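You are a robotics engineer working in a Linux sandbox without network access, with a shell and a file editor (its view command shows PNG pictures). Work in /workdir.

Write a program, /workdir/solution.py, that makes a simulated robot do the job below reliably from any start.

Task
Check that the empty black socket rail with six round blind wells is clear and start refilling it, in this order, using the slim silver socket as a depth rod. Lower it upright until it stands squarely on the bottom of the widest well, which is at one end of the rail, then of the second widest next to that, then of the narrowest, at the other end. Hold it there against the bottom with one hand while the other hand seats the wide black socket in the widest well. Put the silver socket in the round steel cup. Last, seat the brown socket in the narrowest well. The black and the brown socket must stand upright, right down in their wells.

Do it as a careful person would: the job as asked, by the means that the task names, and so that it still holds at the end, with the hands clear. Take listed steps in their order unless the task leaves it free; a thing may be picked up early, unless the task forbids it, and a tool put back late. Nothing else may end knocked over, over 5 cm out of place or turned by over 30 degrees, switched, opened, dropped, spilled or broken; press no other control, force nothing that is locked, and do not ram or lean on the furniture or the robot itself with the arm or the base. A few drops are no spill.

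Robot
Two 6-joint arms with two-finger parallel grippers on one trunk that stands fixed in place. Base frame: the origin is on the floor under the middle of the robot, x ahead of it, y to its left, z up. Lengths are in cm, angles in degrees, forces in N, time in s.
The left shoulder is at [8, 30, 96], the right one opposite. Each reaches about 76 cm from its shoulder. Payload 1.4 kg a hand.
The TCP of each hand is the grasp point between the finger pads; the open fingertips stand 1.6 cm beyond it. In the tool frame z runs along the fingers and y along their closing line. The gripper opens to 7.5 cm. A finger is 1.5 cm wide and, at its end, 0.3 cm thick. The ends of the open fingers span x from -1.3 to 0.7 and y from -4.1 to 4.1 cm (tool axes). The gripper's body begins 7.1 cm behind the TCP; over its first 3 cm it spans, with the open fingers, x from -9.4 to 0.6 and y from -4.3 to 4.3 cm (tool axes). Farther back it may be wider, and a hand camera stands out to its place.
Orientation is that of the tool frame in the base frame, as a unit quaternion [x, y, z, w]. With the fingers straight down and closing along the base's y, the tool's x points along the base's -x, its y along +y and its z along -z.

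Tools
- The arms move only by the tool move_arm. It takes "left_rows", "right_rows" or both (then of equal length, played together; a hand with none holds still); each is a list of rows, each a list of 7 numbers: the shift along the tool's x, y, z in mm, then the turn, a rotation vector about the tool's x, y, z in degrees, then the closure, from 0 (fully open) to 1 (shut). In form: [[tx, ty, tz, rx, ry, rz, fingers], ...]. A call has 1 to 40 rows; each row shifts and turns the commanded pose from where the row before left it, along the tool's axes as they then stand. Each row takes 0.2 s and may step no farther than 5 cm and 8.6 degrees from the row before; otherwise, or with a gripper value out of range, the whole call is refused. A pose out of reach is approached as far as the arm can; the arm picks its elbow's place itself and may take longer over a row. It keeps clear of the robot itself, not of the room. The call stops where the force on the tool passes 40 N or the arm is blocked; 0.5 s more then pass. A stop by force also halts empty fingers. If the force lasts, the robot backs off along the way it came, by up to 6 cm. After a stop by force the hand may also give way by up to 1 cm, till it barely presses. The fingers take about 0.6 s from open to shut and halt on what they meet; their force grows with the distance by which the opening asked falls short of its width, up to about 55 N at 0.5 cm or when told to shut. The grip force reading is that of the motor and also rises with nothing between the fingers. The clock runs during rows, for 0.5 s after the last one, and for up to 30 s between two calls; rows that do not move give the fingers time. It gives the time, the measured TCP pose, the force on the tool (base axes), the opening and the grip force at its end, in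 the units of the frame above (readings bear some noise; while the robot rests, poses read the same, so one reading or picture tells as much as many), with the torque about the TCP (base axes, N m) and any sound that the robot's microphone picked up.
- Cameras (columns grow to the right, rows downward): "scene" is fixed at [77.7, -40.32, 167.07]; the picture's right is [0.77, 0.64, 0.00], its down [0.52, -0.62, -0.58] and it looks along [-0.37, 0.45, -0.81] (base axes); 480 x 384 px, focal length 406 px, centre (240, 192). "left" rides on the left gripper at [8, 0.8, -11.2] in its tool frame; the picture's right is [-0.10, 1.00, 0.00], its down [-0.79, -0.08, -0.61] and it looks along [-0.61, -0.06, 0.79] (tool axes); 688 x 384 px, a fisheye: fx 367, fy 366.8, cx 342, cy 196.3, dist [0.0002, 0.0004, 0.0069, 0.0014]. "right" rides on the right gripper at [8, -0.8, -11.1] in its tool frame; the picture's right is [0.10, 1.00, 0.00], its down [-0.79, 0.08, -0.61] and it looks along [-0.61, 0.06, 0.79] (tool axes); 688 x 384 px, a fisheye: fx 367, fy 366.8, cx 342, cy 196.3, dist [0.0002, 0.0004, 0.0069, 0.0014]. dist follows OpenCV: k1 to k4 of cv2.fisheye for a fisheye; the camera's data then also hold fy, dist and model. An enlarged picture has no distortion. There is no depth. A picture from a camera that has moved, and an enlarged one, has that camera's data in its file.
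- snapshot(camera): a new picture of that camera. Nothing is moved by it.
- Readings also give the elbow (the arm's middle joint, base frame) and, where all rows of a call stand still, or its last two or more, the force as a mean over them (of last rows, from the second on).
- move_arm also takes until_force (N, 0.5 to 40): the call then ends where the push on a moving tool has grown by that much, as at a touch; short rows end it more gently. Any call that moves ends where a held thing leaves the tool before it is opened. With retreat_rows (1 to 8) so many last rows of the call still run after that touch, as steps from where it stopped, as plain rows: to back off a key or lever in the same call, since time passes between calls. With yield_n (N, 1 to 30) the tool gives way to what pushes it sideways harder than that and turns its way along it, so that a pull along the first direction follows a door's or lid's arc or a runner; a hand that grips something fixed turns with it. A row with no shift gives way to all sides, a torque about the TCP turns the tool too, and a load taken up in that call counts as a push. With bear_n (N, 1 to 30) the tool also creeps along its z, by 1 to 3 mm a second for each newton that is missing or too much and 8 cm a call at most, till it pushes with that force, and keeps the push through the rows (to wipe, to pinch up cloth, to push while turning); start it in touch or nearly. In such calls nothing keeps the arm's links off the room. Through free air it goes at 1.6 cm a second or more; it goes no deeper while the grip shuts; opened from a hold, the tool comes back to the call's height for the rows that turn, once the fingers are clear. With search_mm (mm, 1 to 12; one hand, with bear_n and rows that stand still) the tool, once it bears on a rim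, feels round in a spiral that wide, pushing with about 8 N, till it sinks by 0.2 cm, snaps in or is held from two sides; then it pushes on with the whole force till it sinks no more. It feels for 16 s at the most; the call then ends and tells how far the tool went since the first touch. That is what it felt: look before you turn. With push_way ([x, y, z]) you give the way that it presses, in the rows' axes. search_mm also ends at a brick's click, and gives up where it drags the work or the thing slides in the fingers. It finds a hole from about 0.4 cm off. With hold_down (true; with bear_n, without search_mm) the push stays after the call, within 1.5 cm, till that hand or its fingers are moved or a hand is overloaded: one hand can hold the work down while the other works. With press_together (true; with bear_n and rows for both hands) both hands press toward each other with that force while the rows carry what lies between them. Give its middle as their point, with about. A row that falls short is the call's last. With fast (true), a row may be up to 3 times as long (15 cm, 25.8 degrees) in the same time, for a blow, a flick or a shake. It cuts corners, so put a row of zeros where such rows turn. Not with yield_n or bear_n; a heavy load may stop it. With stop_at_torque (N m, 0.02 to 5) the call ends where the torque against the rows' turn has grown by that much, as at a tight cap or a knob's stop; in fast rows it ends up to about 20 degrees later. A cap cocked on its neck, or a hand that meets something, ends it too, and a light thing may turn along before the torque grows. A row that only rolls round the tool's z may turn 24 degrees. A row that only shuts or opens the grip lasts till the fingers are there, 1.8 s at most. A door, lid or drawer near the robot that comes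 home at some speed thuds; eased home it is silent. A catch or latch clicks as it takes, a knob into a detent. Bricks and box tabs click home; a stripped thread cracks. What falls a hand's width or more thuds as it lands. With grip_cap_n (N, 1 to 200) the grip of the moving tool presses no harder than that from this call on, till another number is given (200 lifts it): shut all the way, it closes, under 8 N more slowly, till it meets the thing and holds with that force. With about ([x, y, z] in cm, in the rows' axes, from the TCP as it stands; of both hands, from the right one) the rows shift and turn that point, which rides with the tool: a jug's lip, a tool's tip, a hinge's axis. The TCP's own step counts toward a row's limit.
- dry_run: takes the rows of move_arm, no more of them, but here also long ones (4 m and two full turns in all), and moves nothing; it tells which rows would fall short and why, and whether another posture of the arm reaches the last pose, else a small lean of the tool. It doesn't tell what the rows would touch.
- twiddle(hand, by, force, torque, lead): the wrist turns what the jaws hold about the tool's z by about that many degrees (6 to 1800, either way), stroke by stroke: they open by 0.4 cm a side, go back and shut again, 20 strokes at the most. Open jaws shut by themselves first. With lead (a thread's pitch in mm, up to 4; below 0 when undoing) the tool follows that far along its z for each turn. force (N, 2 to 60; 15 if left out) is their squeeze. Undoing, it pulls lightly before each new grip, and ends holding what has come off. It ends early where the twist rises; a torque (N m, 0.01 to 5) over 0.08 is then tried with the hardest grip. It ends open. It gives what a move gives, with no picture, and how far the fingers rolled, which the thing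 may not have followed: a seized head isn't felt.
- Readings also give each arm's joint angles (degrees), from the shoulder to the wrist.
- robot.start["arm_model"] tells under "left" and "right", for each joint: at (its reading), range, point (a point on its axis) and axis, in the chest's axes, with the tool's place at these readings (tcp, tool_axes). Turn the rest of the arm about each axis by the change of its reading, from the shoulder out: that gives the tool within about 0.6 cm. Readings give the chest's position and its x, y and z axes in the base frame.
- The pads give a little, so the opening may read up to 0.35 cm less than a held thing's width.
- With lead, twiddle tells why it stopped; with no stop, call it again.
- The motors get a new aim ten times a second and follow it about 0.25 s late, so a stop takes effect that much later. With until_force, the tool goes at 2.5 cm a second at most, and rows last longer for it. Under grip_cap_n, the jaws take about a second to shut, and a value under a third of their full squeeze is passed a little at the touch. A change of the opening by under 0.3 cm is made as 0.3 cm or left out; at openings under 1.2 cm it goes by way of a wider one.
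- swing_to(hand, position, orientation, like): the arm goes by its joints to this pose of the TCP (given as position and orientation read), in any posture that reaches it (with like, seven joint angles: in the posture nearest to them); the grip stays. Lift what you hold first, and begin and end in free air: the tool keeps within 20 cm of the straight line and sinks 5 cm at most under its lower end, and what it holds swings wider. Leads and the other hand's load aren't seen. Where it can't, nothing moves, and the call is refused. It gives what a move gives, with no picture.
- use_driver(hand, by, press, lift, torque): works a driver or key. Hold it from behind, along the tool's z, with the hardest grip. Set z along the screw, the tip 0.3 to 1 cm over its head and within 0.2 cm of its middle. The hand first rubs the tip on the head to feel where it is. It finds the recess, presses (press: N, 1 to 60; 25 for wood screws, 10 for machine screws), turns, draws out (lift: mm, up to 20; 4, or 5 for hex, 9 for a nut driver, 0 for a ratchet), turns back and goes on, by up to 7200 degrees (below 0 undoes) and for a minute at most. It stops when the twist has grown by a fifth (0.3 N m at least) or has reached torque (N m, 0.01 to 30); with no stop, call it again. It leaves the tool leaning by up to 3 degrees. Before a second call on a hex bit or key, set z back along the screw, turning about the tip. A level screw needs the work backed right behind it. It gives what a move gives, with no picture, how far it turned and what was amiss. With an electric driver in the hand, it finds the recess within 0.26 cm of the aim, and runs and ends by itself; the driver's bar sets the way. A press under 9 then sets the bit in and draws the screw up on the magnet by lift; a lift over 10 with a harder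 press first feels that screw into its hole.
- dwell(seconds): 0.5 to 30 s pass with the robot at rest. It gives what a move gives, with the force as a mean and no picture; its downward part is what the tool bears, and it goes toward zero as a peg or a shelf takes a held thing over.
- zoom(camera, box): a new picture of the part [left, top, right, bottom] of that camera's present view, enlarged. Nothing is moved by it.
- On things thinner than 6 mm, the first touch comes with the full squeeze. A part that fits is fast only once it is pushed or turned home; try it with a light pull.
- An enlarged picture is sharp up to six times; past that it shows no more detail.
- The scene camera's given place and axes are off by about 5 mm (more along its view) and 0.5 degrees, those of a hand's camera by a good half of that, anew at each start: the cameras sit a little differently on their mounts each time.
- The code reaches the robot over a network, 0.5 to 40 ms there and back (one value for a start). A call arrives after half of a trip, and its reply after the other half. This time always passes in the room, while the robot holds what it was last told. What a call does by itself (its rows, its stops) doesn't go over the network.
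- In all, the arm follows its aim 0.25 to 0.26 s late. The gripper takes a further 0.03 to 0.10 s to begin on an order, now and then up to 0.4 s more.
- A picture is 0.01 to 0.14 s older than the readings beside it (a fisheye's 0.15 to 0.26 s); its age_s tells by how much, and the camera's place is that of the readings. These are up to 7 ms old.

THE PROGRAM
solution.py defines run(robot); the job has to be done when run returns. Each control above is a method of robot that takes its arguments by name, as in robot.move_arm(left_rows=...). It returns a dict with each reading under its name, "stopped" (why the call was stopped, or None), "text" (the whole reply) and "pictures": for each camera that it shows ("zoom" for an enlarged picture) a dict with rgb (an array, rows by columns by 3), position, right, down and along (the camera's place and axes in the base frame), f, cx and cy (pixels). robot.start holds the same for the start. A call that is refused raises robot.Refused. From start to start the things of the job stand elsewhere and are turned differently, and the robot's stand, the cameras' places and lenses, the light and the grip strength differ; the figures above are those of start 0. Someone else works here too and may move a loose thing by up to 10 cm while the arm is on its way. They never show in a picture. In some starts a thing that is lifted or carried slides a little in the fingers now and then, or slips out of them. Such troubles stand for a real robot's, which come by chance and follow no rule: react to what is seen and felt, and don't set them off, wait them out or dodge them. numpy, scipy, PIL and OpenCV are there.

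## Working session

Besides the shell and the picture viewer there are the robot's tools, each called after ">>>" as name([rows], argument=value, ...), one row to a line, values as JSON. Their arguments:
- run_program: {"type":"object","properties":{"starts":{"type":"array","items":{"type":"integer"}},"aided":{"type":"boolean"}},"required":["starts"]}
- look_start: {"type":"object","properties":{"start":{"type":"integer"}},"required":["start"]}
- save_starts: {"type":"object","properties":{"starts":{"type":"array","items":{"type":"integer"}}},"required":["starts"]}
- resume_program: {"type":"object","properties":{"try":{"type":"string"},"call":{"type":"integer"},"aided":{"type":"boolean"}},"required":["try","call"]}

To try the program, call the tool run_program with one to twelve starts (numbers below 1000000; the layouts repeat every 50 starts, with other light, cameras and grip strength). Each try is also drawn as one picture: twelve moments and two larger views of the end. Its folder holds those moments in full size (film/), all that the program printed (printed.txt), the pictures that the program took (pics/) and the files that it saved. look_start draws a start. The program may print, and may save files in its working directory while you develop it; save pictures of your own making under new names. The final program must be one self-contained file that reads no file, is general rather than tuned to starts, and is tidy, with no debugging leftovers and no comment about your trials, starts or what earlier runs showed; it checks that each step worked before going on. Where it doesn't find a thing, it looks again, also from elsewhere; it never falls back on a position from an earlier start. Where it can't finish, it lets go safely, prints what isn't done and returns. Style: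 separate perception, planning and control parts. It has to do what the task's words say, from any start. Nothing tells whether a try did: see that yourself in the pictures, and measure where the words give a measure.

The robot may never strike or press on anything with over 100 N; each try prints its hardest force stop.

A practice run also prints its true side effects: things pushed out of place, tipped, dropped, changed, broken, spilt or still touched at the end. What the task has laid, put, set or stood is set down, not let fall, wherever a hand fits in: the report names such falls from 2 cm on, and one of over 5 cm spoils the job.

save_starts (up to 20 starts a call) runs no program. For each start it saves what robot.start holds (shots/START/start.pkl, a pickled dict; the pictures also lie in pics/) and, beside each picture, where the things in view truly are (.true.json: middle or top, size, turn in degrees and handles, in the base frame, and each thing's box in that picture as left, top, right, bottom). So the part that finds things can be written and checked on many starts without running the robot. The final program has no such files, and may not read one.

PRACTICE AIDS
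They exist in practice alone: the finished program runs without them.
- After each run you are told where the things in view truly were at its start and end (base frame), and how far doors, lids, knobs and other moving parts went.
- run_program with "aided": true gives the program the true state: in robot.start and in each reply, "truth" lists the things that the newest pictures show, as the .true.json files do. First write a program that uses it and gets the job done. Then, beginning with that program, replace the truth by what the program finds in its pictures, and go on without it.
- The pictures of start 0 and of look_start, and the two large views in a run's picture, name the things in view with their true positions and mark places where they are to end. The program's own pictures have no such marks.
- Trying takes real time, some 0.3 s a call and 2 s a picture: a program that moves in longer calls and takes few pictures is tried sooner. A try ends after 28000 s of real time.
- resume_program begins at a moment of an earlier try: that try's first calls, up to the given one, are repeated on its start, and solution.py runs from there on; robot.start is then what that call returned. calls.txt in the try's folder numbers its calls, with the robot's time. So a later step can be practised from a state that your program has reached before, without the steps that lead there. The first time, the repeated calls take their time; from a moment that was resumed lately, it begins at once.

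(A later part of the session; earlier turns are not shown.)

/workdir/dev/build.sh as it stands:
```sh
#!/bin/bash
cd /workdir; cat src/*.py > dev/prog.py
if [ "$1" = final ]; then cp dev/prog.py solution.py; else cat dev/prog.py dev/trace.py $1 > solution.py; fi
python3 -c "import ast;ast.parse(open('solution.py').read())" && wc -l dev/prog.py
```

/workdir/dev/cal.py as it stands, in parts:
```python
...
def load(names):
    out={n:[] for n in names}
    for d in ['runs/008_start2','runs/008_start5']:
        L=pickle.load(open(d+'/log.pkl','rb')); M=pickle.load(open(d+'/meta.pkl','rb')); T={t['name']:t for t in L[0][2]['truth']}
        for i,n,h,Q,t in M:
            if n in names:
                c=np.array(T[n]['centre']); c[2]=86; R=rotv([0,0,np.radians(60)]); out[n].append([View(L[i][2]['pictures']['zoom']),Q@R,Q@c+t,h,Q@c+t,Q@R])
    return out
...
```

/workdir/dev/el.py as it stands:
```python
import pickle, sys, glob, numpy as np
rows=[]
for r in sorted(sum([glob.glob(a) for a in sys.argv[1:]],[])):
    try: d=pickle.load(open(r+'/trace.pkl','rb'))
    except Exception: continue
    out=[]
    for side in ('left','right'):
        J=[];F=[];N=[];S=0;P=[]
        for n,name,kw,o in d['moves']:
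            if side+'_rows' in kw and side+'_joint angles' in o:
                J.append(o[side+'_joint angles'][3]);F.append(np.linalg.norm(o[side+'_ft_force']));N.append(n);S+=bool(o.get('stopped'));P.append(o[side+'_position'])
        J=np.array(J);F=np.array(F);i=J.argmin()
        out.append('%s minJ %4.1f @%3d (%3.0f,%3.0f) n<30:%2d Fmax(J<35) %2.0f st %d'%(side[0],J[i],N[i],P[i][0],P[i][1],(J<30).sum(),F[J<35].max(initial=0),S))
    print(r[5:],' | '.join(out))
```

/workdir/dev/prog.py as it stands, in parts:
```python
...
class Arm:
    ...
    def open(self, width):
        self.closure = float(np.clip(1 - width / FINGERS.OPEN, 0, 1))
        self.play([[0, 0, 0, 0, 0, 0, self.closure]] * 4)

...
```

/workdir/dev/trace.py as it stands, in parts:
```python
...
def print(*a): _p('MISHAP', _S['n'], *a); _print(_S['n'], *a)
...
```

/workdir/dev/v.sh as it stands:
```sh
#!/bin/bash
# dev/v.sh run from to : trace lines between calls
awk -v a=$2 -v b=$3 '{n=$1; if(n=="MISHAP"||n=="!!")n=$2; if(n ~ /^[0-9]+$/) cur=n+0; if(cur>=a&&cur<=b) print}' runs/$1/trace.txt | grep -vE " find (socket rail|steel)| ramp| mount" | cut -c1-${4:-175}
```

```bash
cd /workdir; dev/v.sh 037_start268 17 48; dev/v.sh 037_start266 17 48; python3 dev/el.py 'runs/037*'; dev/build.sh dev/x22.py
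```

```text
   18 find black socket (array([60.26, 17.43, 87.5 ]), array([0., 0., 1.])) true [60.9 18.7 87.5] 0 -82.0 sc 0.75 sh 1.00 next 0.51
   18 find brown socket (array([43.37, -9.4 , 88.  ]), array([0., 0., 1.])) true [44.1 -7.9 88. ] 0 -107.0 sc 0.76 sh 1.00 next 0.46
   18 find silver socket None true [40.4  7.6 88.5] 0 -58.0 sc 0.46 sh 1.00 next 0.43
   21 sight l socket sc 0.71 sh 0.59 ppc  19 tipz 99.68 d [-1.04 -0.69 -0.67] [ 1.   4.4 -0.9] err [-1.04 -0.69 -0.67] [0.9 4.4 0.6] 
   22 find silver socket (array([39.64,  6.1 , 88.5 ]), array([ 0., -0.,  1.])) true [40.4  7.6 88.5] 0 -58.0 sc 0.73 sh 1.00 next 0.21
  plan silver socket [39.64  6.1  86.  ] cost 0.54 tilt 42 slant 0 bite 2.1
   24 sight l silver sc 0.85 sh 1.00 ppc  58 tipz 97.48 d [ 0.53  0.26 -0.87] [ 0.8  0.1 -0. ] err [-0.51 -0.44 -1.54] [0.4 5.  1. ] 
  plan silver socket [39.64  6.1  86.  ] cost 0.49 tilt 39 slant 0 bite 2.1
   27 sight l silver sc 0.82 sh 1.00 ppc  87 tipz 94.71 d [0.05 0.12 0.  ] [ 0.  0. -0.] err [-0.46 -0.32 -1.54] [0.4 5.  1. ] 
   30 sight l silver sc 0.82 sh 1.00 ppc  81 tipz 92.53 d [ 0.02 -0.    0.01] [-0.1 -0.1 -0. ] err [-0.44 -0.32 -1.52] [0.4 4.8 1. ] 
   32 sight l silver sc 0.79 sh 1.00 ppc  86 tipz 90.21 d [ 0.   -0.01 -0.  ] [ 0.1  0.  -0. ] err [-0.44 -0.33 -1.52] [0.4 4.9 1.1] 
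   34 sight l silver sc 0.78 sh 1.00 ppc  92 tipz 89.68 d [-0.   -0.02  0.01] [0.  0.1 0. ] err [-0.44 -0.35 -1.51] [0.4 5.  1. ] 
   35 sight l silver sc 0.77 sh 1.00 ppc  97 tipz 89.68 d [ 0. -0. -0.] [0.  0.1 0. ] err [-0.43 -0.35 -1.52] [0.4 5.1 1. ] 
   39 grip  l silver sc 0.76/0.76 mer 0.62/0.62 sh 0.82 w 1.41 foot [2.23 0.   4.02] d [-0.05 -0.01  0.04] 0.7 lean 1.0 true 0 est-true [ 0.06 -0.11  0.07]
 40 END pick left t=49.1 silver socket [40.5  7.6 90.9] 0 rel [-2.17 18.96  2.4 ] silver [-2.17 18.96  2.4 ] 0 
   44 grip  l silver sc 0.75/0.75 mer 0.60/0.61 sh 0.82 w 1.41 foot [2.24 0.   4.01] d [ 0.02 -0.   -0.  ] 0.3 lean 1.5 true 2 est-true [0.28 0.32 0.1 ]
   45 sight l socket sc 0.87 sh 0.76 ppc  30 tipz 90.32 d [-0.35 -0.18 -0.08] [-0.2  0.1 -0.6] err [-0.79 -0.53 -1.6 ] [0.9 5.2 1.3] 
   47 grip  l silver sc 0.75/0.76 mer 0.61/0.62 sh 0.82 w 1.41 foot [2.25 0.   4.  ] d [ 0.01  0.   -0.01] 0.3 lean 1.8 true 2 est-true [ 0.03 -0.   -0.02]
   48 sight l socket sc 0.84 sh 0.59 ppc  48 tipz 90.37 d [ 0.01 -0.   -0.01] [ 0.1  0.1 -0.1] err [-0.78 -0.53 -1.6 ] [0.9 5.3 1.4] 
   18 sight l socket sc 0.82 sh 0.83 ppc  19 tipz 99.23 d [ 0.23  1.73 -0.41] [0.1 3.3 4.1] err [ 0.23  1.73 -0.41] [-0.5  3.2 -4.1] 
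   19 find black socket (array([40.21, 21.9 , 87.5 ]), array([ 0., -0.,  1.])) true [39.9 20.9 87.5] 0 -161.0 sc 0.63 sh 1.00 next 0.32
   21 sight l socket sc 0.82 sh 0.83 ppc  21 tipz 99.27 d [ 0.23  1.67 -0.39] [0.2 3.3 4.1] err [ 0.23  1.67 -0.39] [-0.6  3.2 -4.2] 
   22 find silver socket (array([43.88,  7.77, 88.5 ]), array([ 0., -0.,  1.])) true [43.7  6.9 88.5] 0 130.0 sc 0.80 sh 0.81 next 0.30
  plan silver socket [43.88  7.77 86.  ] cost 0.33 tilt 33 slant 0 bite 2.1
   24 sight l silver sc 0.85 sh 1.00 ppc  57 tipz 98.28 d [ 0.06  0.22 -0.38] [0.1 0.3 0. ] err [ 0.3   1.89 -0.76] [-0.6  3.5 -4.2] 
  plan silver socket [43.88  7.77 86.  ] cost 0.33 tilt 33 slant 0 bite 2.1
   28 sight l silver sc 0.84 sh 1.00 ppc  89 tipz 94.55 d [ 0.02  0.01 -0.08] [-0.1 -0.1  0. ] err [ 0.31  1.89 -0.85] [-0.6  3.4 -4.2] 
   30 sight l silver sc 0.85 sh 1.00 ppc  84 tipz 92.52 d [-0.05 -0.    0.03] [-0.  0.  0.] err [ 0.26  1.89 -0.82] [-0.5  3.4 -4.2] 
   32 sight l silver sc 0.87 sh 1.00 ppc  86 tipz 90.45 d [-0.03  0.06  0.01] [ 0.  -0.1 -0. ] err [ 0.23  1.95 -0.8 ] [-0.6  3.3 -4.2] 
   34 sight l silver sc 0.83 sh 1.00 ppc  90 tipz 89.75 d [0.02 0.01 0.01] [-0.1  0.   0. ] err [ 0.26  1.96 -0.79] [-0.5  3.3 -4.3] 
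   35 sight l silver sc 0.81 sh 1.00 ppc  96 tipz 89.74 d [-0.   -0.   -0.01] [0. 0. 0.] err [ 0.25  1.96 -0.8 ] [-0.5  3.3 -4.3] 
   39 grip  l silver sc 0.87/0.87 mer 0.71/0.71 sh 0.81 w 1.4 foot [2.09 0.02 4.27] d [-0.02  0.01  0.02] 0.5 lean 0.5 true 0 est-true [0.1  0.01 0.06]
 40 END pick left t=54.2 silver socket [43.8  6.8 90.5] 0 rel [-9.87 10.7   2.  ] silver [-9.87 10.7   2.  ] 0 
   44 grip  l silver sc 0.87/0.88 mer 0.70/0.71 sh 0.81 w 1.4 foot [2.09 0.01 4.28] d [ 0.   -0.    0.01] 0.1 lean 1.1 true 2 est-true [0.07 0.92 0.07]
   45 sight l socket sc 0.90 sh 0.69 ppc  32 tipz 90.48 d [-0.23 -0.92 -0.09] [-0.   0.2 -0.4] err [ 0.02  1.04 -0.89] [-0.2  3.4 -4. ] 
   47 grip  l silver sc 0.87/0.88 mer 0.71/0.71 sh 0.81 w 1.4 foot [2.09 0.01 4.28] d [-0. -0.  0.] 0.0 lean 1.3 true 2 est-true [ 0.06  0.02 -0.05]
   48 sight l socket sc 0.84 sh 0.53 ppc  51 tipz 90.46 d [-0.   -0.03  0.01] [-0.   0.1 -0. ] err [ 0.02  1.01 -0.88] [-0.2  3.5 -4. ] 
037_start266 l minJ 41.7 @ 42 ( 61, 16) n<30: 0 Fmax(J<35)  0 st 0 | r minJ 50.7 @266 ( 61, -6) n<30: 0 Fmax(J<35)  0 st 0
037_start268 l minJ 42.4 @ 46 ( 61,  6) n<30: 0 Fmax(J<35)  0 st 0 | r minJ 49.9 @295 ( 53, -8) n<30: 0 Fmax(J<35)  0 st 0
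1632 dev/prog.py
```

>>> run_program(starts=[202,207,214,223,231,237], aided=true)

```text
start 202: the program ran to its end; ended at 426 s after 247 calls; force stops 0; side effects: none; picture: runs/038_start202/film.png
truly, at the start (base frame, cm): deep socket middle [39.6, 3.5, 88.5], turned 10.0 degrees; 21 mm well of the 14 to 21 mm rail top [62.0, 11.9, 86.4], turned -120.0 degrees; 19 mm well of the 14 to 21 mm rail top [60.2, 8.8, 86.4], turned -120.0 degrees; 14 mm well of the 14 to 21 mm rail top [53.8, -2.3, 86.4], turned -120.0 degrees; impact socket middle [55.7, 25.1, 87.5], turned 59.0 degrees; steel parts cup middle [52.9, -28.5, 88.5], turned -79.0 degrees; wrench socket middle [42.4, -2.7, 88.0], turned 6.0 degrees; angle iron middle [39.5, -31.3, 87.5], turned -90.0 degrees; box of staples middle [41.5, 41.0, 87.7], turned -80.0 degrees; wire wheel middle [53.0, 49.5, 98.5], turned to 0.0 degrees (shut 0.0, open 360.0); tape measure middle [53.9, -41.8, 89.5], turned -50.0 degrees; wire wheel eye shield middle [43.4, 49.5, 107.3], turned to -0.0 degrees (shut 0.0, open 70.0); socket rail middle [58.0, 5.0, 87.1], turned -120.0 degrees; grinder switch middle [46.1, 61.0, 89.6], turned to -0.0 degrees (shut 0.0, open 50.0); bench grinder cord middle [80.1, 41.2, 90.0]
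truly, at the end (base frame, cm): deep socket middle [43.4, 6.2, 88.5], turned -54.0 degrees; 21 mm well of the 14 to 21 mm rail top [62.0, 11.9, 86.4], turned -120.0 degrees; 19 mm well of the 14 to 21 mm rail top [60.2, 8.8, 86.4], turned -120.0 degrees; 14 mm well of the 14 to 21 mm rail top [53.8, -2.3, 86.4], turned -120.0 degrees; impact socket middle [55.8, 23.6, 87.5], turned 54.0 degrees; steel parts cup middle [52.9, -28.5, 88.5], turned -79.0 degrees; wrench socket middle [40.5, -3.9, 88.0], turned 4.0 degrees; angle iron middle [39.5, -31.3, 87.5], turned -90.0 degrees; box of staples middle [41.5, 41.0, 87.7], turned -80.0 degrees; wire wheel eye shield middle [43.3, 49.5, 107.3], turned to 0.0 degrees (shut 0.0, open 70.0); tape measure middle [53.9, -41.8, 89.5], turned -50.0 degrees; wire wheel middle [53.0, 49.5, 98.5], turned to 0.0 degrees (shut 0.0, open 360.0); grinder switch middle [46.1, 61.0, 89.6], turned to -0.0 degrees (shut 0.0, open 50.0); socket rail middle [58.0, 5.0, 87.1], turned -120.0 degrees; grinding wheel eye shield middle [43.4, 72.5, 107.3], turned to -0.0 degrees (shut 0.0, open 70.0)
truly, parts that move: wire wheel turns from 0 (shut) to 360 (open) degrees: 0 at the start, 0 to 0 on the way, 0 at the end; wire wheel eye shield turns from 0 (shut) to 70 (open) degrees: -0 at the start, -0 to -0 on the way, 0 at the end; grinder switch turns from 0 (shut) to 50 (open) degrees: -0 at the start, -0 to -0 on the way, -0 at the end; grinding wheel eye shield turns from 0 (shut) to 70 (open) degrees: -0 at the start, -0 to -0 on the way, -0 at the end
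159 RESULT silver socket [43.4  6.2 88.5] 0
204 RESULT brown socket [40.5 -3.9 88. ] 0
247 RESULT black socket [55.8 23.6 87.5] 0

start 207: the program ran to its end; ended at 644 s after 344 calls; force stops 0; side effects: grinder wire shield was changed; picture: runs/038_start207/film.png
truly, at the start (base frame, cm): deep socket middle [49.0, 13.0, 88.5], turned 86.0 degrees; 21 mm well of the 14 to 21 mm rail top [67.0, 11.9, 86.4], turned -120.0 degrees; 19 mm well of the 14 to 21 mm rail top [65.2, 8.8, 86.4], turned -120.0 degrees; 14 mm well of the 14 to 21 mm rail top [58.8, -2.3, 86.4], turned -120.0 degrees; impact socket middle [47.9, 30.6, 87.5], turned 5.0 degrees; steel parts cup middle [79.9, -18.4, 88.5], turned -176.0 degrees; wrench socket middle [46.9, -8.8, 88.0], turned 97.0 degrees; angle iron middle [44.5, -31.3, 87.5], turned -90.0 degrees; box of staples middle [46.5, 41.0, 87.7], turned -80.0 degrees; tape measure middle [58.9, -41.8, 89.5], turned -50.0 degrees; wire wheel eye shield middle [48.4, 49.5, 107.3], turned to -0.0 degrees (shut 0.0, open 70.0); wire wheel middle [58.0, 49.5, 98.5], turned to 0.0 degrees (shut 0.0, open 360.0); grinder switch middle [51.1, 61.0, 89.6], turned to -0.0 degrees (shut 0.0, open 50.0); socket rail middle [63.0, 5.0, 87.1], turned -120.0 degrees
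truly, at the end (base frame, cm): deep socket middle [52.2, 13.5, 88.5], turned -142.0 degrees; 21 mm well of the 14 to 21 mm rail top [67.0, 11.9, 86.4], turned -120.0 degrees; 19 mm well of the 14 to 21 mm rail top [65.2, 8.8, 86.4], turned -120.0 degrees; 14 mm well of the 14 to 21 mm rail top [58.8, -2.3, 86.4], turned -120.0 degrees; impact socket middle [48.5, 26.3, 87.5], turned -2.0 degrees; steel parts cup middle [79.9, -18.4, 88.5], turned -176.0 degrees; wrench socket middle [51.9, -10.9, 88.0], turned -28.0 degrees; angle iron middle [44.5, -31.3, 87.5], turned -90.0 degrees; box of staples middle [46.5, 41.0, 87.7], turned -80.0 degrees; wire wheel eye shield middle [47.8, 49.5, 108.5], turned to 17.9 degrees (shut 0.0, open 70.0); tape measure middle [58.9, -41.8, 89.5], turned -50.0 degrees; wire wheel middle [58.0, 49.5, 98.5], turned to 0.0 degrees (shut 0.0, open 360.0); grinder switch middle [51.1, 61.0, 89.6], turned to -0.0 degrees (shut 0.0, open 50.0)
truly, parts that move: wire wheel eye shield turns from 0 (shut) to 70 (open) degrees: -0 at the start, -0 to 17.9 on the way, 17.9 at the end; wire wheel turns from 0 (shut) to 360 (open) degrees: 0 at the start, 0 to 0 on the way, 0 at the end; grinder switch turns from 0 (shut) to 50 (open) degrees: -0 at the start, -0 to -0 on the way, -0 at the end
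124 RESULT silver socket [52.2 13.5 88.5] 0
297 RESULT brown socket [ 51.9 -10.9  88. ] 0
344 RESULT black socket [48.5 26.3 87.5] 0

start 214: the program ran to its end; ended at 732 s after 403 calls; force stops 0; side effects: none; picture: runs/038_start214/film.png
truly, at the start (base frame, cm): deep socket middle [50.3, -1.1, 88.5], turned -146.0 degrees; 21 mm well of the 14 to 21 mm rail top [67.0, 6.9, 86.4], turned -120.0 degrees; 19 mm well of the 14 to 21 mm rail top [65.2, 3.8, 86.4], turned -120.0 degrees; 14 mm well of the 14 to 21 mm rail top [58.8, -7.3, 86.4], turned -120.0 degrees; impact socket middle [64.1, 15.4, 87.5], turned 28.0 degrees; steel parts cup middle [58.2, -32.4, 88.5], turned -40.0 degrees; wrench socket middle [63.4, -18.7, 88.0], turned -61.0 degrees; angle iron middle [44.5, -36.3, 87.5], turned -90.0 degrees; box of staples middle [46.5, 36.0, 87.7], turned -80.0 degrees; wire wheel eye shield middle [48.4, 44.5, 107.3], turned to -0.0 degrees (shut 0.0, open 70.0); tape measure middle [58.9, -46.8, 89.5], turned -50.0 degrees; wire wheel middle [58.0, 44.5, 98.5], turned to 0.0 degrees (shut 0.0, open 360.0); grinder switch middle [51.1, 56.0, 89.6], turned to -0.0 degrees (shut 0.0, open 50.0); socket rail middle [63.0, 0.0, 87.1], turned -120.0 degrees; grinding wheel eye shield middle [48.4, 67.5, 107.3], turned to -0.0 degrees (shut 0.0, open 70.0); grinding wheel middle [58.0, 67.5, 98.5], turned to 0.0 degrees (shut 0.0, open 360.0)
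truly, at the end (base frame, cm): deep socket middle [52.2, 24.0, 86.7], turned 92.0 degrees; 21 mm well of the 14 to 21 mm rail top [67.0, 6.9, 86.4], turned -120.0 degrees; 19 mm well of the 14 to 21 mm rail top [65.2, 3.8, 86.4], turned -120.0 degrees; 14 mm well of the 14 to 21 mm rail top [58.8, -7.3, 86.4], turned -120.0 degrees; impact socket middle [53.4, 7.7, 87.5], turned -75.0 degrees; steel parts cup middle [58.2, -32.4, 88.5], turned -40.0 degrees; wrench socket middle [63.7, -19.0, 88.0], turned -62.0 degrees; box of staples middle [46.5, 36.0, 87.7], turned -80.0 degrees; angle iron middle [44.5, -36.3, 87.5], turned -90.0 degrees; wire wheel eye shield middle [48.4, 44.5, 107.3], turned to -0.0 degrees (shut 0.0, open 70.0); wire wheel middle [58.0, 44.5, 98.5], turned to 0.0 degrees (shut 0.0, open 360.0); tape measure middle [58.9, -46.8, 89.5], turned -50.0 degrees; grinder switch middle [51.1, 56.0, 89.6], turned to -0.0 degrees (shut 0.0, open 50.0); grinding wheel eye shield middle [48.4, 67.5, 107.3], turned to -0.0 degrees (shut 0.0, open 70.0)
truly, parts that move: wire wheel eye shield turns from 0 (shut) to 70 (open) degrees: -0 at the start, -0 to -0 on the way, -0 at the end; wire wheel turns from 0 (shut) to 360 (open) degrees: 0 at the start, 0 to 0 on the way, 0 at the end; grinder switch turns from 0 (shut) to 50 (open) degrees: -0 at the start, -0 to -0 on the way, -0 at the end; grinding wheel eye shield turns from 0 (shut) to 70 (open) degrees: -0 at the start, -0 to -0 on the way, -0 at the end; grinding wheel turns from 0 (shut) to 360 (open) degrees: 0 at the start, 0 to 0 on the way, 0 at the end
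113 recover: the silver socket is not where it was
195 RESULT silver socket [55.4 24.  88.5] 0
238 RESULT brown socket [ 63.7 -19.   88. ] 0
403 RESULT black socket [53.4  7.7 87.5] 0

start 223: the program ran to its end; ended at 777 s after 450 calls; force stops 0; side effects: none; picture: runs/038_start223/film.png
truly, at the start (base frame, cm): deep socket middle [45.5, 0.7, 88.5], turned 171.0 degrees; 21 mm well of the 14 to 21 mm rail top [67.0, 6.9, 86.4], turned -120.0 degrees; 19 mm well of the 14 to 21 mm rail top [65.2, 3.8, 86.4], turned -120.0 degrees; 14 mm well of the 14 to 21 mm rail top [58.8, -7.3, 86.4], turned -120.0 degrees; impact socket middle [43.4, 23.4, 87.5], turned 79.0 degrees; steel parts cup middle [71.2, -19.1, 88.5], turned 48.0 degrees; wrench socket middle [49.1, -10.1, 88.0], turned -97.0 degrees; angle iron middle [44.5, -36.3, 87.5], turned -90.0 degrees; box of staples middle [46.5, 36.0, 87.7], turned -80.0 degrees; wire wheel eye shield middle [48.4, 44.5, 107.3], turned to -0.0 degrees (shut 0.0, open 70.0); wire wheel middle [58.0, 44.5, 98.5], turned to 0.0 degrees (shut 0.0, open 360.0); tape measure middle [58.9, -46.8, 89.5], turned -50.0 degrees; grinder switch middle [51.1, 56.0, 89.6], turned to -0.0 degrees (shut 0.0, open 50.0); socket rail middle [63.0, 0.0, 87.1], turned -120.0 degrees; grinding wheel eye shield middle [48.4, 67.5, 107.3], turned to -0.0 degrees (shut 0.0, open 70.0); grinding wheel middle [58.0, 67.5, 98.5], turned to 0.0 degrees (shut 0.0, open 360.0)
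truly, at the end (base frame, cm): deep socket middle [46.3, 5.0, 88.5], turned -169.0 degrees; 21 mm well of the 14 to 21 mm rail top [67.0, 6.9, 86.4], turned -120.0 degrees; 19 mm well of the 14 to 21 mm rail top [65.2, 3.8, 86.4], turned -120.0 degrees; 14 mm well of the 14 to 21 mm rail top [58.8, -7.3, 86.4], turned -120.0 degrees; impact socket middle [43.9, 23.9, 87.5], turned 77.0 degrees; steel parts cup middle [71.2, -19.1, 88.5], turned 48.0 degrees; wrench socket middle [50.1, -5.6, 88.0], turned 3.0 degrees; angle iron middle [44.5, -36.3, 87.5], turned -90.0 degrees; box of staples middle [46.5, 36.0, 87.7], turned -80.0 degrees; wire wheel eye shield middle [48.4, 44.5, 107.3], turned to -0.0 degrees (shut 0.0, open 70.0); wire wheel middle [58.0, 44.5, 98.5], turned to 0.0 degrees (shut 0.0, open 360.0); tape measure middle [58.9, -46.8, 89.5], turned -50.0 degrees; grinder switch middle [51.1, 56.0, 89.6], turned to -0.0 degrees (shut 0.0, open 50.0); grinding wheel eye shield middle [48.4, 67.5, 107.3], turned to -0.0 degrees (shut 0.0, open 70.0)
truly, parts that move: wire wheel eye shield turns from 0 (shut) to 70 (open) degrees: -0 at the start, -0 to -0 on the way, -0 at the end; wire wheel turns from 0 (shut) to 360 (open) degrees: 0 at the start, 0 to 0 on the way, 0 at the end; grinder switch turns from 0 (shut) to 50 (open) degrees: -0 at the start, -0 to -0 on the way, -0 at the end; grinding wheel eye shield turns from 0 (shut) to 70 (open) degrees: -0 at the start, -0 to -0 on the way, -0 at the end; grinding wheel turns from 0 (shut) to 360 (open) degrees: 0 at the start, 0 to 0 on the way, 0 at the end
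241 RESULT silver socket [46.3  5.  88.5] 0
400 RESULT brown socket [50.1 -5.6 88. ] 0
450 RESULT black socket [43.9 23.9 87.5] 0

start 231: the program ran to its end; ended at 523 s after 302 calls; force stops 0; side effects: none; picture: runs/038_start231/film.png
truly, at the start (base frame, cm): deep socket middle [45.0, 5.9, 88.5], turned 21.0 degrees; 21 mm well of the 14 to 21 mm rail top [67.0, 11.9, 86.4], turned -120.0 degrees; 19 mm well of the 14 to 21 mm rail top [65.2, 8.8, 86.4], turned -120.0 degrees; 14 mm well of the 14 to 21 mm rail top [58.8, -2.3, 86.4], turned -120.0 degrees; impact socket middle [51.5, 30.6, 87.5], turned -88.0 degrees; steel parts cup middle [72.2, -27.2, 88.5], turned 158.0 degrees; wrench socket middle [64.5, -7.5, 88.0], turned -90.0 degrees; angle iron middle [44.5, -31.3, 87.5], turned -90.0 degrees; box of staples middle [46.5, 41.0, 87.7], turned -80.0 degrees; tape measure middle [58.9, -41.8, 89.5], turned -50.0 degrees; wire wheel eye shield middle [48.4, 49.5, 107.3], turned to -0.0 degrees (shut 0.0, open 70.0); wire wheel middle [58.0, 49.5, 98.5], turned to 0.0 degrees (shut 0.0, open 360.0); grinder switch middle [51.1, 61.0, 89.6], turned to -0.0 degrees (shut 0.0, open 50.0); socket rail middle [63.0, 5.0, 87.1], turned -120.0 degrees
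truly, at the end (base frame, cm): deep socket middle [48.0, 2.9, 88.5], turned -44.0 degrees; 21 mm well of the 14 to 21 mm rail top [67.2, 12.6, 86.4], turned -120.0 degrees; 19 mm well of the 14 to 21 mm rail top [65.4, 9.5, 86.4], turned -120.0 degrees; 14 mm well of the 14 to 21 mm rail top [58.9, -1.6, 86.4], turned -120.0 degrees; impact socket middle [52.1, 31.6, 87.5], turned -68.0 degrees; steel parts cup middle [72.2, -27.2, 88.5], turned 158.0 degrees; wrench socket middle [64.6, -7.7, 88.0], turned -88.0 degrees; angle iron middle [44.5, -31.3, 87.5], turned -90.0 degrees; box of staples middle [46.5, 41.0, 87.7], turned -80.0 degrees; wire wheel eye shield middle [48.4, 49.5, 107.3], turned to -0.0 degrees (shut 0.0, open 70.0); wire wheel middle [58.0, 49.5, 98.5], turned to 0.0 degrees (shut 0.0, open 360.0); tape measure middle [58.9, -41.8, 89.5], turned -50.0 degrees; grinder switch middle [51.1, 61.0, 89.6], turned to -0.0 degrees (shut 0.0, open 50.0); socket rail middle [63.2, 5.7, 87.1], turned -120.0 degrees
truly, parts that move: wire wheel eye shield turns from 0 (shut) to 70 (open) degrees: -0 at the start, -0 to -0 on the way, -0 at the end; wire wheel turns from 0 (shut) to 360 (open) degrees: 0 at the start, 0 to 0 on the way, 0 at the end; grinder switch turns from 0 (shut) to 50 (open) degrees: -0 at the start, -0 to -0 on the way, -0 at the end; grinding wheel eye shield turns from 0 (shut) to 70 (open) degrees: -0 at the start, -0 to -0 on the way, -0 at the end; grinding wheel turns from 0 (shut) to 360 (open) degrees: 0 at the start, 0 to 0 on the way, 0 at the end
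202 RESULT silver socket [48.   2.9 88.5] 0
253 RESULT brown socket [64.6 -7.7 88. ] 0
302 RESULT black socket [52.1 31.6 87.5] 0

start 237: the program ran to its end; ended at 832 s after 451 calls; force stops 0; side effects: none; picture: runs/038_start237/film.png
truly, at the start (base frame, cm): deep socket middle [47.3, 6.6, 88.5], turned 23.0 degrees; 21 mm well of the 14 to 21 mm rail top [62.0, 6.9, 86.4], turned -120.0 degrees; 19 mm well of the 14 to 21 mm rail top [60.2, 3.8, 86.4], turned -120.0 degrees; 14 mm well of the 14 to 21 mm rail top [53.8, -7.3, 86.4], turned -120.0 degrees; impact socket middle [43.6, 14.0, 87.5], turned 57.0 degrees; steel parts cup middle [64.2, -32.7, 88.5], turned 95.0 degrees; wrench socket middle [56.8, -16.2, 88.0], turned 65.0 degrees; angle iron middle [39.5, -36.3, 87.5], turned -90.0 degrees; box of staples middle [41.5, 36.0, 87.7], turned -80.0 degrees; wire wheel eye shield middle [43.4, 44.5, 107.3], turned to -0.0 degrees (shut 0.0, open 70.0); wire wheel middle [53.0, 44.5, 98.5], turned to 0.0 degrees (shut 0.0, open 360.0); tape measure middle [53.9, -46.8, 89.5], turned -50.0 degrees; grinder switch middle [46.1, 56.0, 89.6], turned to -0.0 degrees (shut 0.0, open 50.0); socket rail middle [58.0, 0.0, 87.1], turned -120.0 degrees; grinding wheel middle [53.0, 67.5, 98.5], turned to 0.0 degrees (shut 0.0, open 360.0)
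truly, at the end (base frame, cm): deep socket middle [46.6, 5.9, 88.5], turned -118.0 degrees; 21 mm well of the 14 to 21 mm rail top [62.0, 6.9, 86.4], turned -120.0 degrees; 19 mm well of the 14 to 21 mm rail top [60.2, 3.8, 86.4], turned -120.0 degrees; 14 mm well of the 14 to 21 mm rail top [53.8, -7.3, 86.4], turned -120.0 degrees; impact socket middle [43.2, 14.2, 87.5], turned 44.0 degrees; steel parts cup middle [64.2, -32.7, 88.5], turned 95.0 degrees; wrench socket middle [45.6, -13.9, 88.0], turned -96.0 degrees; box of staples middle [41.5, 36.0, 87.7], turned -80.0 degrees; wire wheel eye shield middle [43.4, 44.5, 107.3], turned to -0.0 degrees (shut 0.0, open 70.0); angle iron middle [39.8, -36.2, 87.5], turned -91.0 degrees; wire wheel middle [53.0, 44.5, 98.5], turned to 0.0 degrees (shut 0.0, open 360.0); grinder switch middle [46.1, 56.0, 89.6], turned to -0.0 degrees (shut 0.0, open 50.0); tape measure middle [53.9, -46.8, 89.5], turned -50.0 degrees
truly, parts that move: wire wheel eye shield turns from 0 (shut) to 70 (open) degrees: -0 at the start, -0 to -0 on the way, -0 at the end; wire wheel turns from 0 (shut) to 360 (open) degrees: 0 at the start, 0 to 0 on the way, 0 at the end; grinder switch turns from 0 (shut) to 50 (open) degrees: -0 at the start, -0 to -0 on the way, -0 at the end; grinding wheel turns from 0 (shut) to 360 (open) degrees: 0 at the start, 0 to 0 on the way, 0 at the end
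125 RESULT silver socket [46.6  5.9 88.5] 0
157 recover: the right hand can't get where it should
262 recover: the right arm stopped: stopped in row 5 (right hand): the held thing left the tool; the commanded pose is now the measured one
397 RESULT brown socket [ 45.6 -13.9  88. ] 0
451 RESULT black socket [43.2 14.2 87.5] 0
```

```bash
cd /workdir; python3 - <<'E'
import pickle, numpy as np
d=pickle.load(open('runs/038_start207/trace.pkl','rb'))
last=None
for f in d['fits']:
    t=f['truth'].get('wire wheel eye shield')
    if t and (last is None or t['centre']!=last): print(f['n'],f['kind'],t['centre']); last=t['centre']; print('   prev', prev if 'prev' in dir() else None)
    prev=f['n']
d=pickle.load(open('runs/038_start214/trace.pkl','rb'))
last=None
for f in d['fits']:
    t=f['truth'].get('deep socket')
    if t and f['n']>190 and (last is None or t['centre']!=last): print(f['n'],f['kind'],t['centre'],t['tilt']); last=t['centre']
E
grep -nE "TOPPLED|RESULT|shunt|END|MISHAP" runs/038_start207/trace.txt | cut -c1-140;  grep -nE "TOPPLED|RESULT|shunt|END|MISHAP" runs/038_start214/trace.txt | cut -c1-140 | tail -12
```

```text
3 mount [48.4, 49.5, 107.3]
   prev None
337 survey [48.3, 49.5, 107.4]
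   prev 315
341 sight [47.8, 49.5, 108.5]
   prev 337
194 survey [55.4, 24.0, 88.5] 0
285 sight [52.2, 24.0, 86.7] 90
17: 39 END pick left t=49.5 silver socket [49.  13.1 90.4] 1 rel [ 0.01 16.17  1.9 ] silver [ 0.01 16.17  1.9 ] 1 
18:TOPPLED silver socket {'name': 'deep socket', 'centre': [47.0, 12.1, 86.7], 'size': [1.5, 1.5, 5.0], 'yaw': 120.0, 'tilt': 90, 'foot_top_
36: 86 END pick left t=147.8 silver socket [47.  12.  88.9] 89 rel [-1.94 17.36  0.4 ] silver [-1.94 17.36  0.4 ] 89 
42:109 END stand left t=179.6 silver socket [52.2 13.5 88.5] 0 rel [ 1.96 13.6   0.  ] silver [ 1.96 13.6   0.  ] 0 
48:RESULT silver socket [52.2 13.5 88.5] 0
49:MISHAP 124 RESULT silver socket [52.2 13.5 88.5] 0
59:146 END pick right t=238.3 brown socket [47.1 -8.9 90.2] 1 rel [-19.99   6.82   2.2 ] silver [ 1.96 13.6   0.  ] 0 
60:TOPPLED brown socket {'name': 'wrench socket', 'centre': [43.8, -9.1, 87.1], 'size': [2.3, 2.2, 4.0], 'yaw': 110.0, 'tilt': 90, 'foot_top
69:  shunt (array([45.56, -9.  , 88.24]), array([51.07, -8.71, 88.24]), 'turn 71 tilt 30')
78:195 END pick right t=349.1 brown socket [43.8 -9.2 89.1] 89 rel [-21.9    9.53   1.1 ] silver [ 1.96 13.6   0.  ] 0 
81:211 END let_down right t=372.4 brown socket [50.3 -9.4 87.1] 90 rel [-18.82   3.8   -0.9 ] silver [ 1.96 13.6   0.  ] 0 
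99:256 END pick right t=475.0 brown socket [50.2 -9.3 88.7] 90 rel [-18.78   3.94   0.7 ] silver [ 1.96 13.6   0.  ] 0 
103:282 END stand right t=510.2 brown socket [ 51.9 -10.9  88. ] 0 rel [-19.32   1.66   0.  ] silver [ 1.96 13.6   0.  ] 0 
109:RESULT brown socket [ 51.9 -10.9  88. ] 0
110:MISHAP 297 RESULT brown socket [ 51.9 -10.9  88. ] 0
120:316 END pick left t=566.1 black socket [47.8 30.5 89.2] 1 rel [14.48 25.91  1.7 ] silver [ 1.96 13.6   0.  ] 0 
123:TOPPLED black socket {'name': 'impact socket', 'centre': [48.5, 26.3, 87.5], 'size': [3.2, 3.0, 3.0], 'yaw': -2.0, 'tilt': 0, 'foot_top_
131:RESULT black socket [48.5 26.3 87.5] 0
132:MISHAP 344 RESULT black socket [48.5 26.3 87.5] 0
90:TOPPLED brown socket {'name': 'wrench socket', 'centre': [63.7, -19.0, 88.0], 'size': [2.3, 2.2, 4.0], 'yaw': -62.0, 'tilt': 0, 'foot_top
96:RESULT brown socket [ 63.7 -19.   88. ] 0
97:MISHAP 238 RESULT brown socket [ 63.7 -19.   88. ] 0
109:262 END pick left t=462.5 black socket [64.2 15.3 89.7] 0 rel [13.85  6.61  2.2 ] silver [16.98 18.58  0.  ] 0 
111:TOPPLED black socket {'name': 'impact socket', 'centre': [53.8, 14.8, 87.5], 'size': [3.2, 3.0, 3.0], 'yaw': -83.0, 'tilt': 90, 'foot_to
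120:  shunt (array([53.65, 15.99, 88.58]), array([50.66, 10.42, 88.58]), 'turn 75 tilt 40')
128:310 END pick left t=579.3 black socket [53.8 14.8 89.5] 90 rel [ 8.22 15.37  2.  ] silver [15.38 21.35 -1.8 ] 90 
131:323 END let_down left t=599.3 black socket [50.8  9.8 87.5] 90 rel [ 2.39 15.47  0.  ] silver [15.38 21.35 -1.8 ] 90 
148:363 END pick left t=666.6 black socket [50.8  9.8 89.3] 89 rel [ 2.39 15.47  1.8 ] silver [15.38 21.35 -1.8 ] 90 
154:389 END stand left t=700.6 black socket [53.4  7.7 87.5] 0 rel [ 1.87 12.16  0.  ] silver [15.38 21.35 -1.8 ] 90 
160:RESULT black socket [53.4  7.7 87.5] 0
161:MISHAP 403 RESULT black socket [53.4  7.7 87.5] 0
```

```bash
cd /workdir; dev/build.sh
```

```text
1632 dev/prog.py
```

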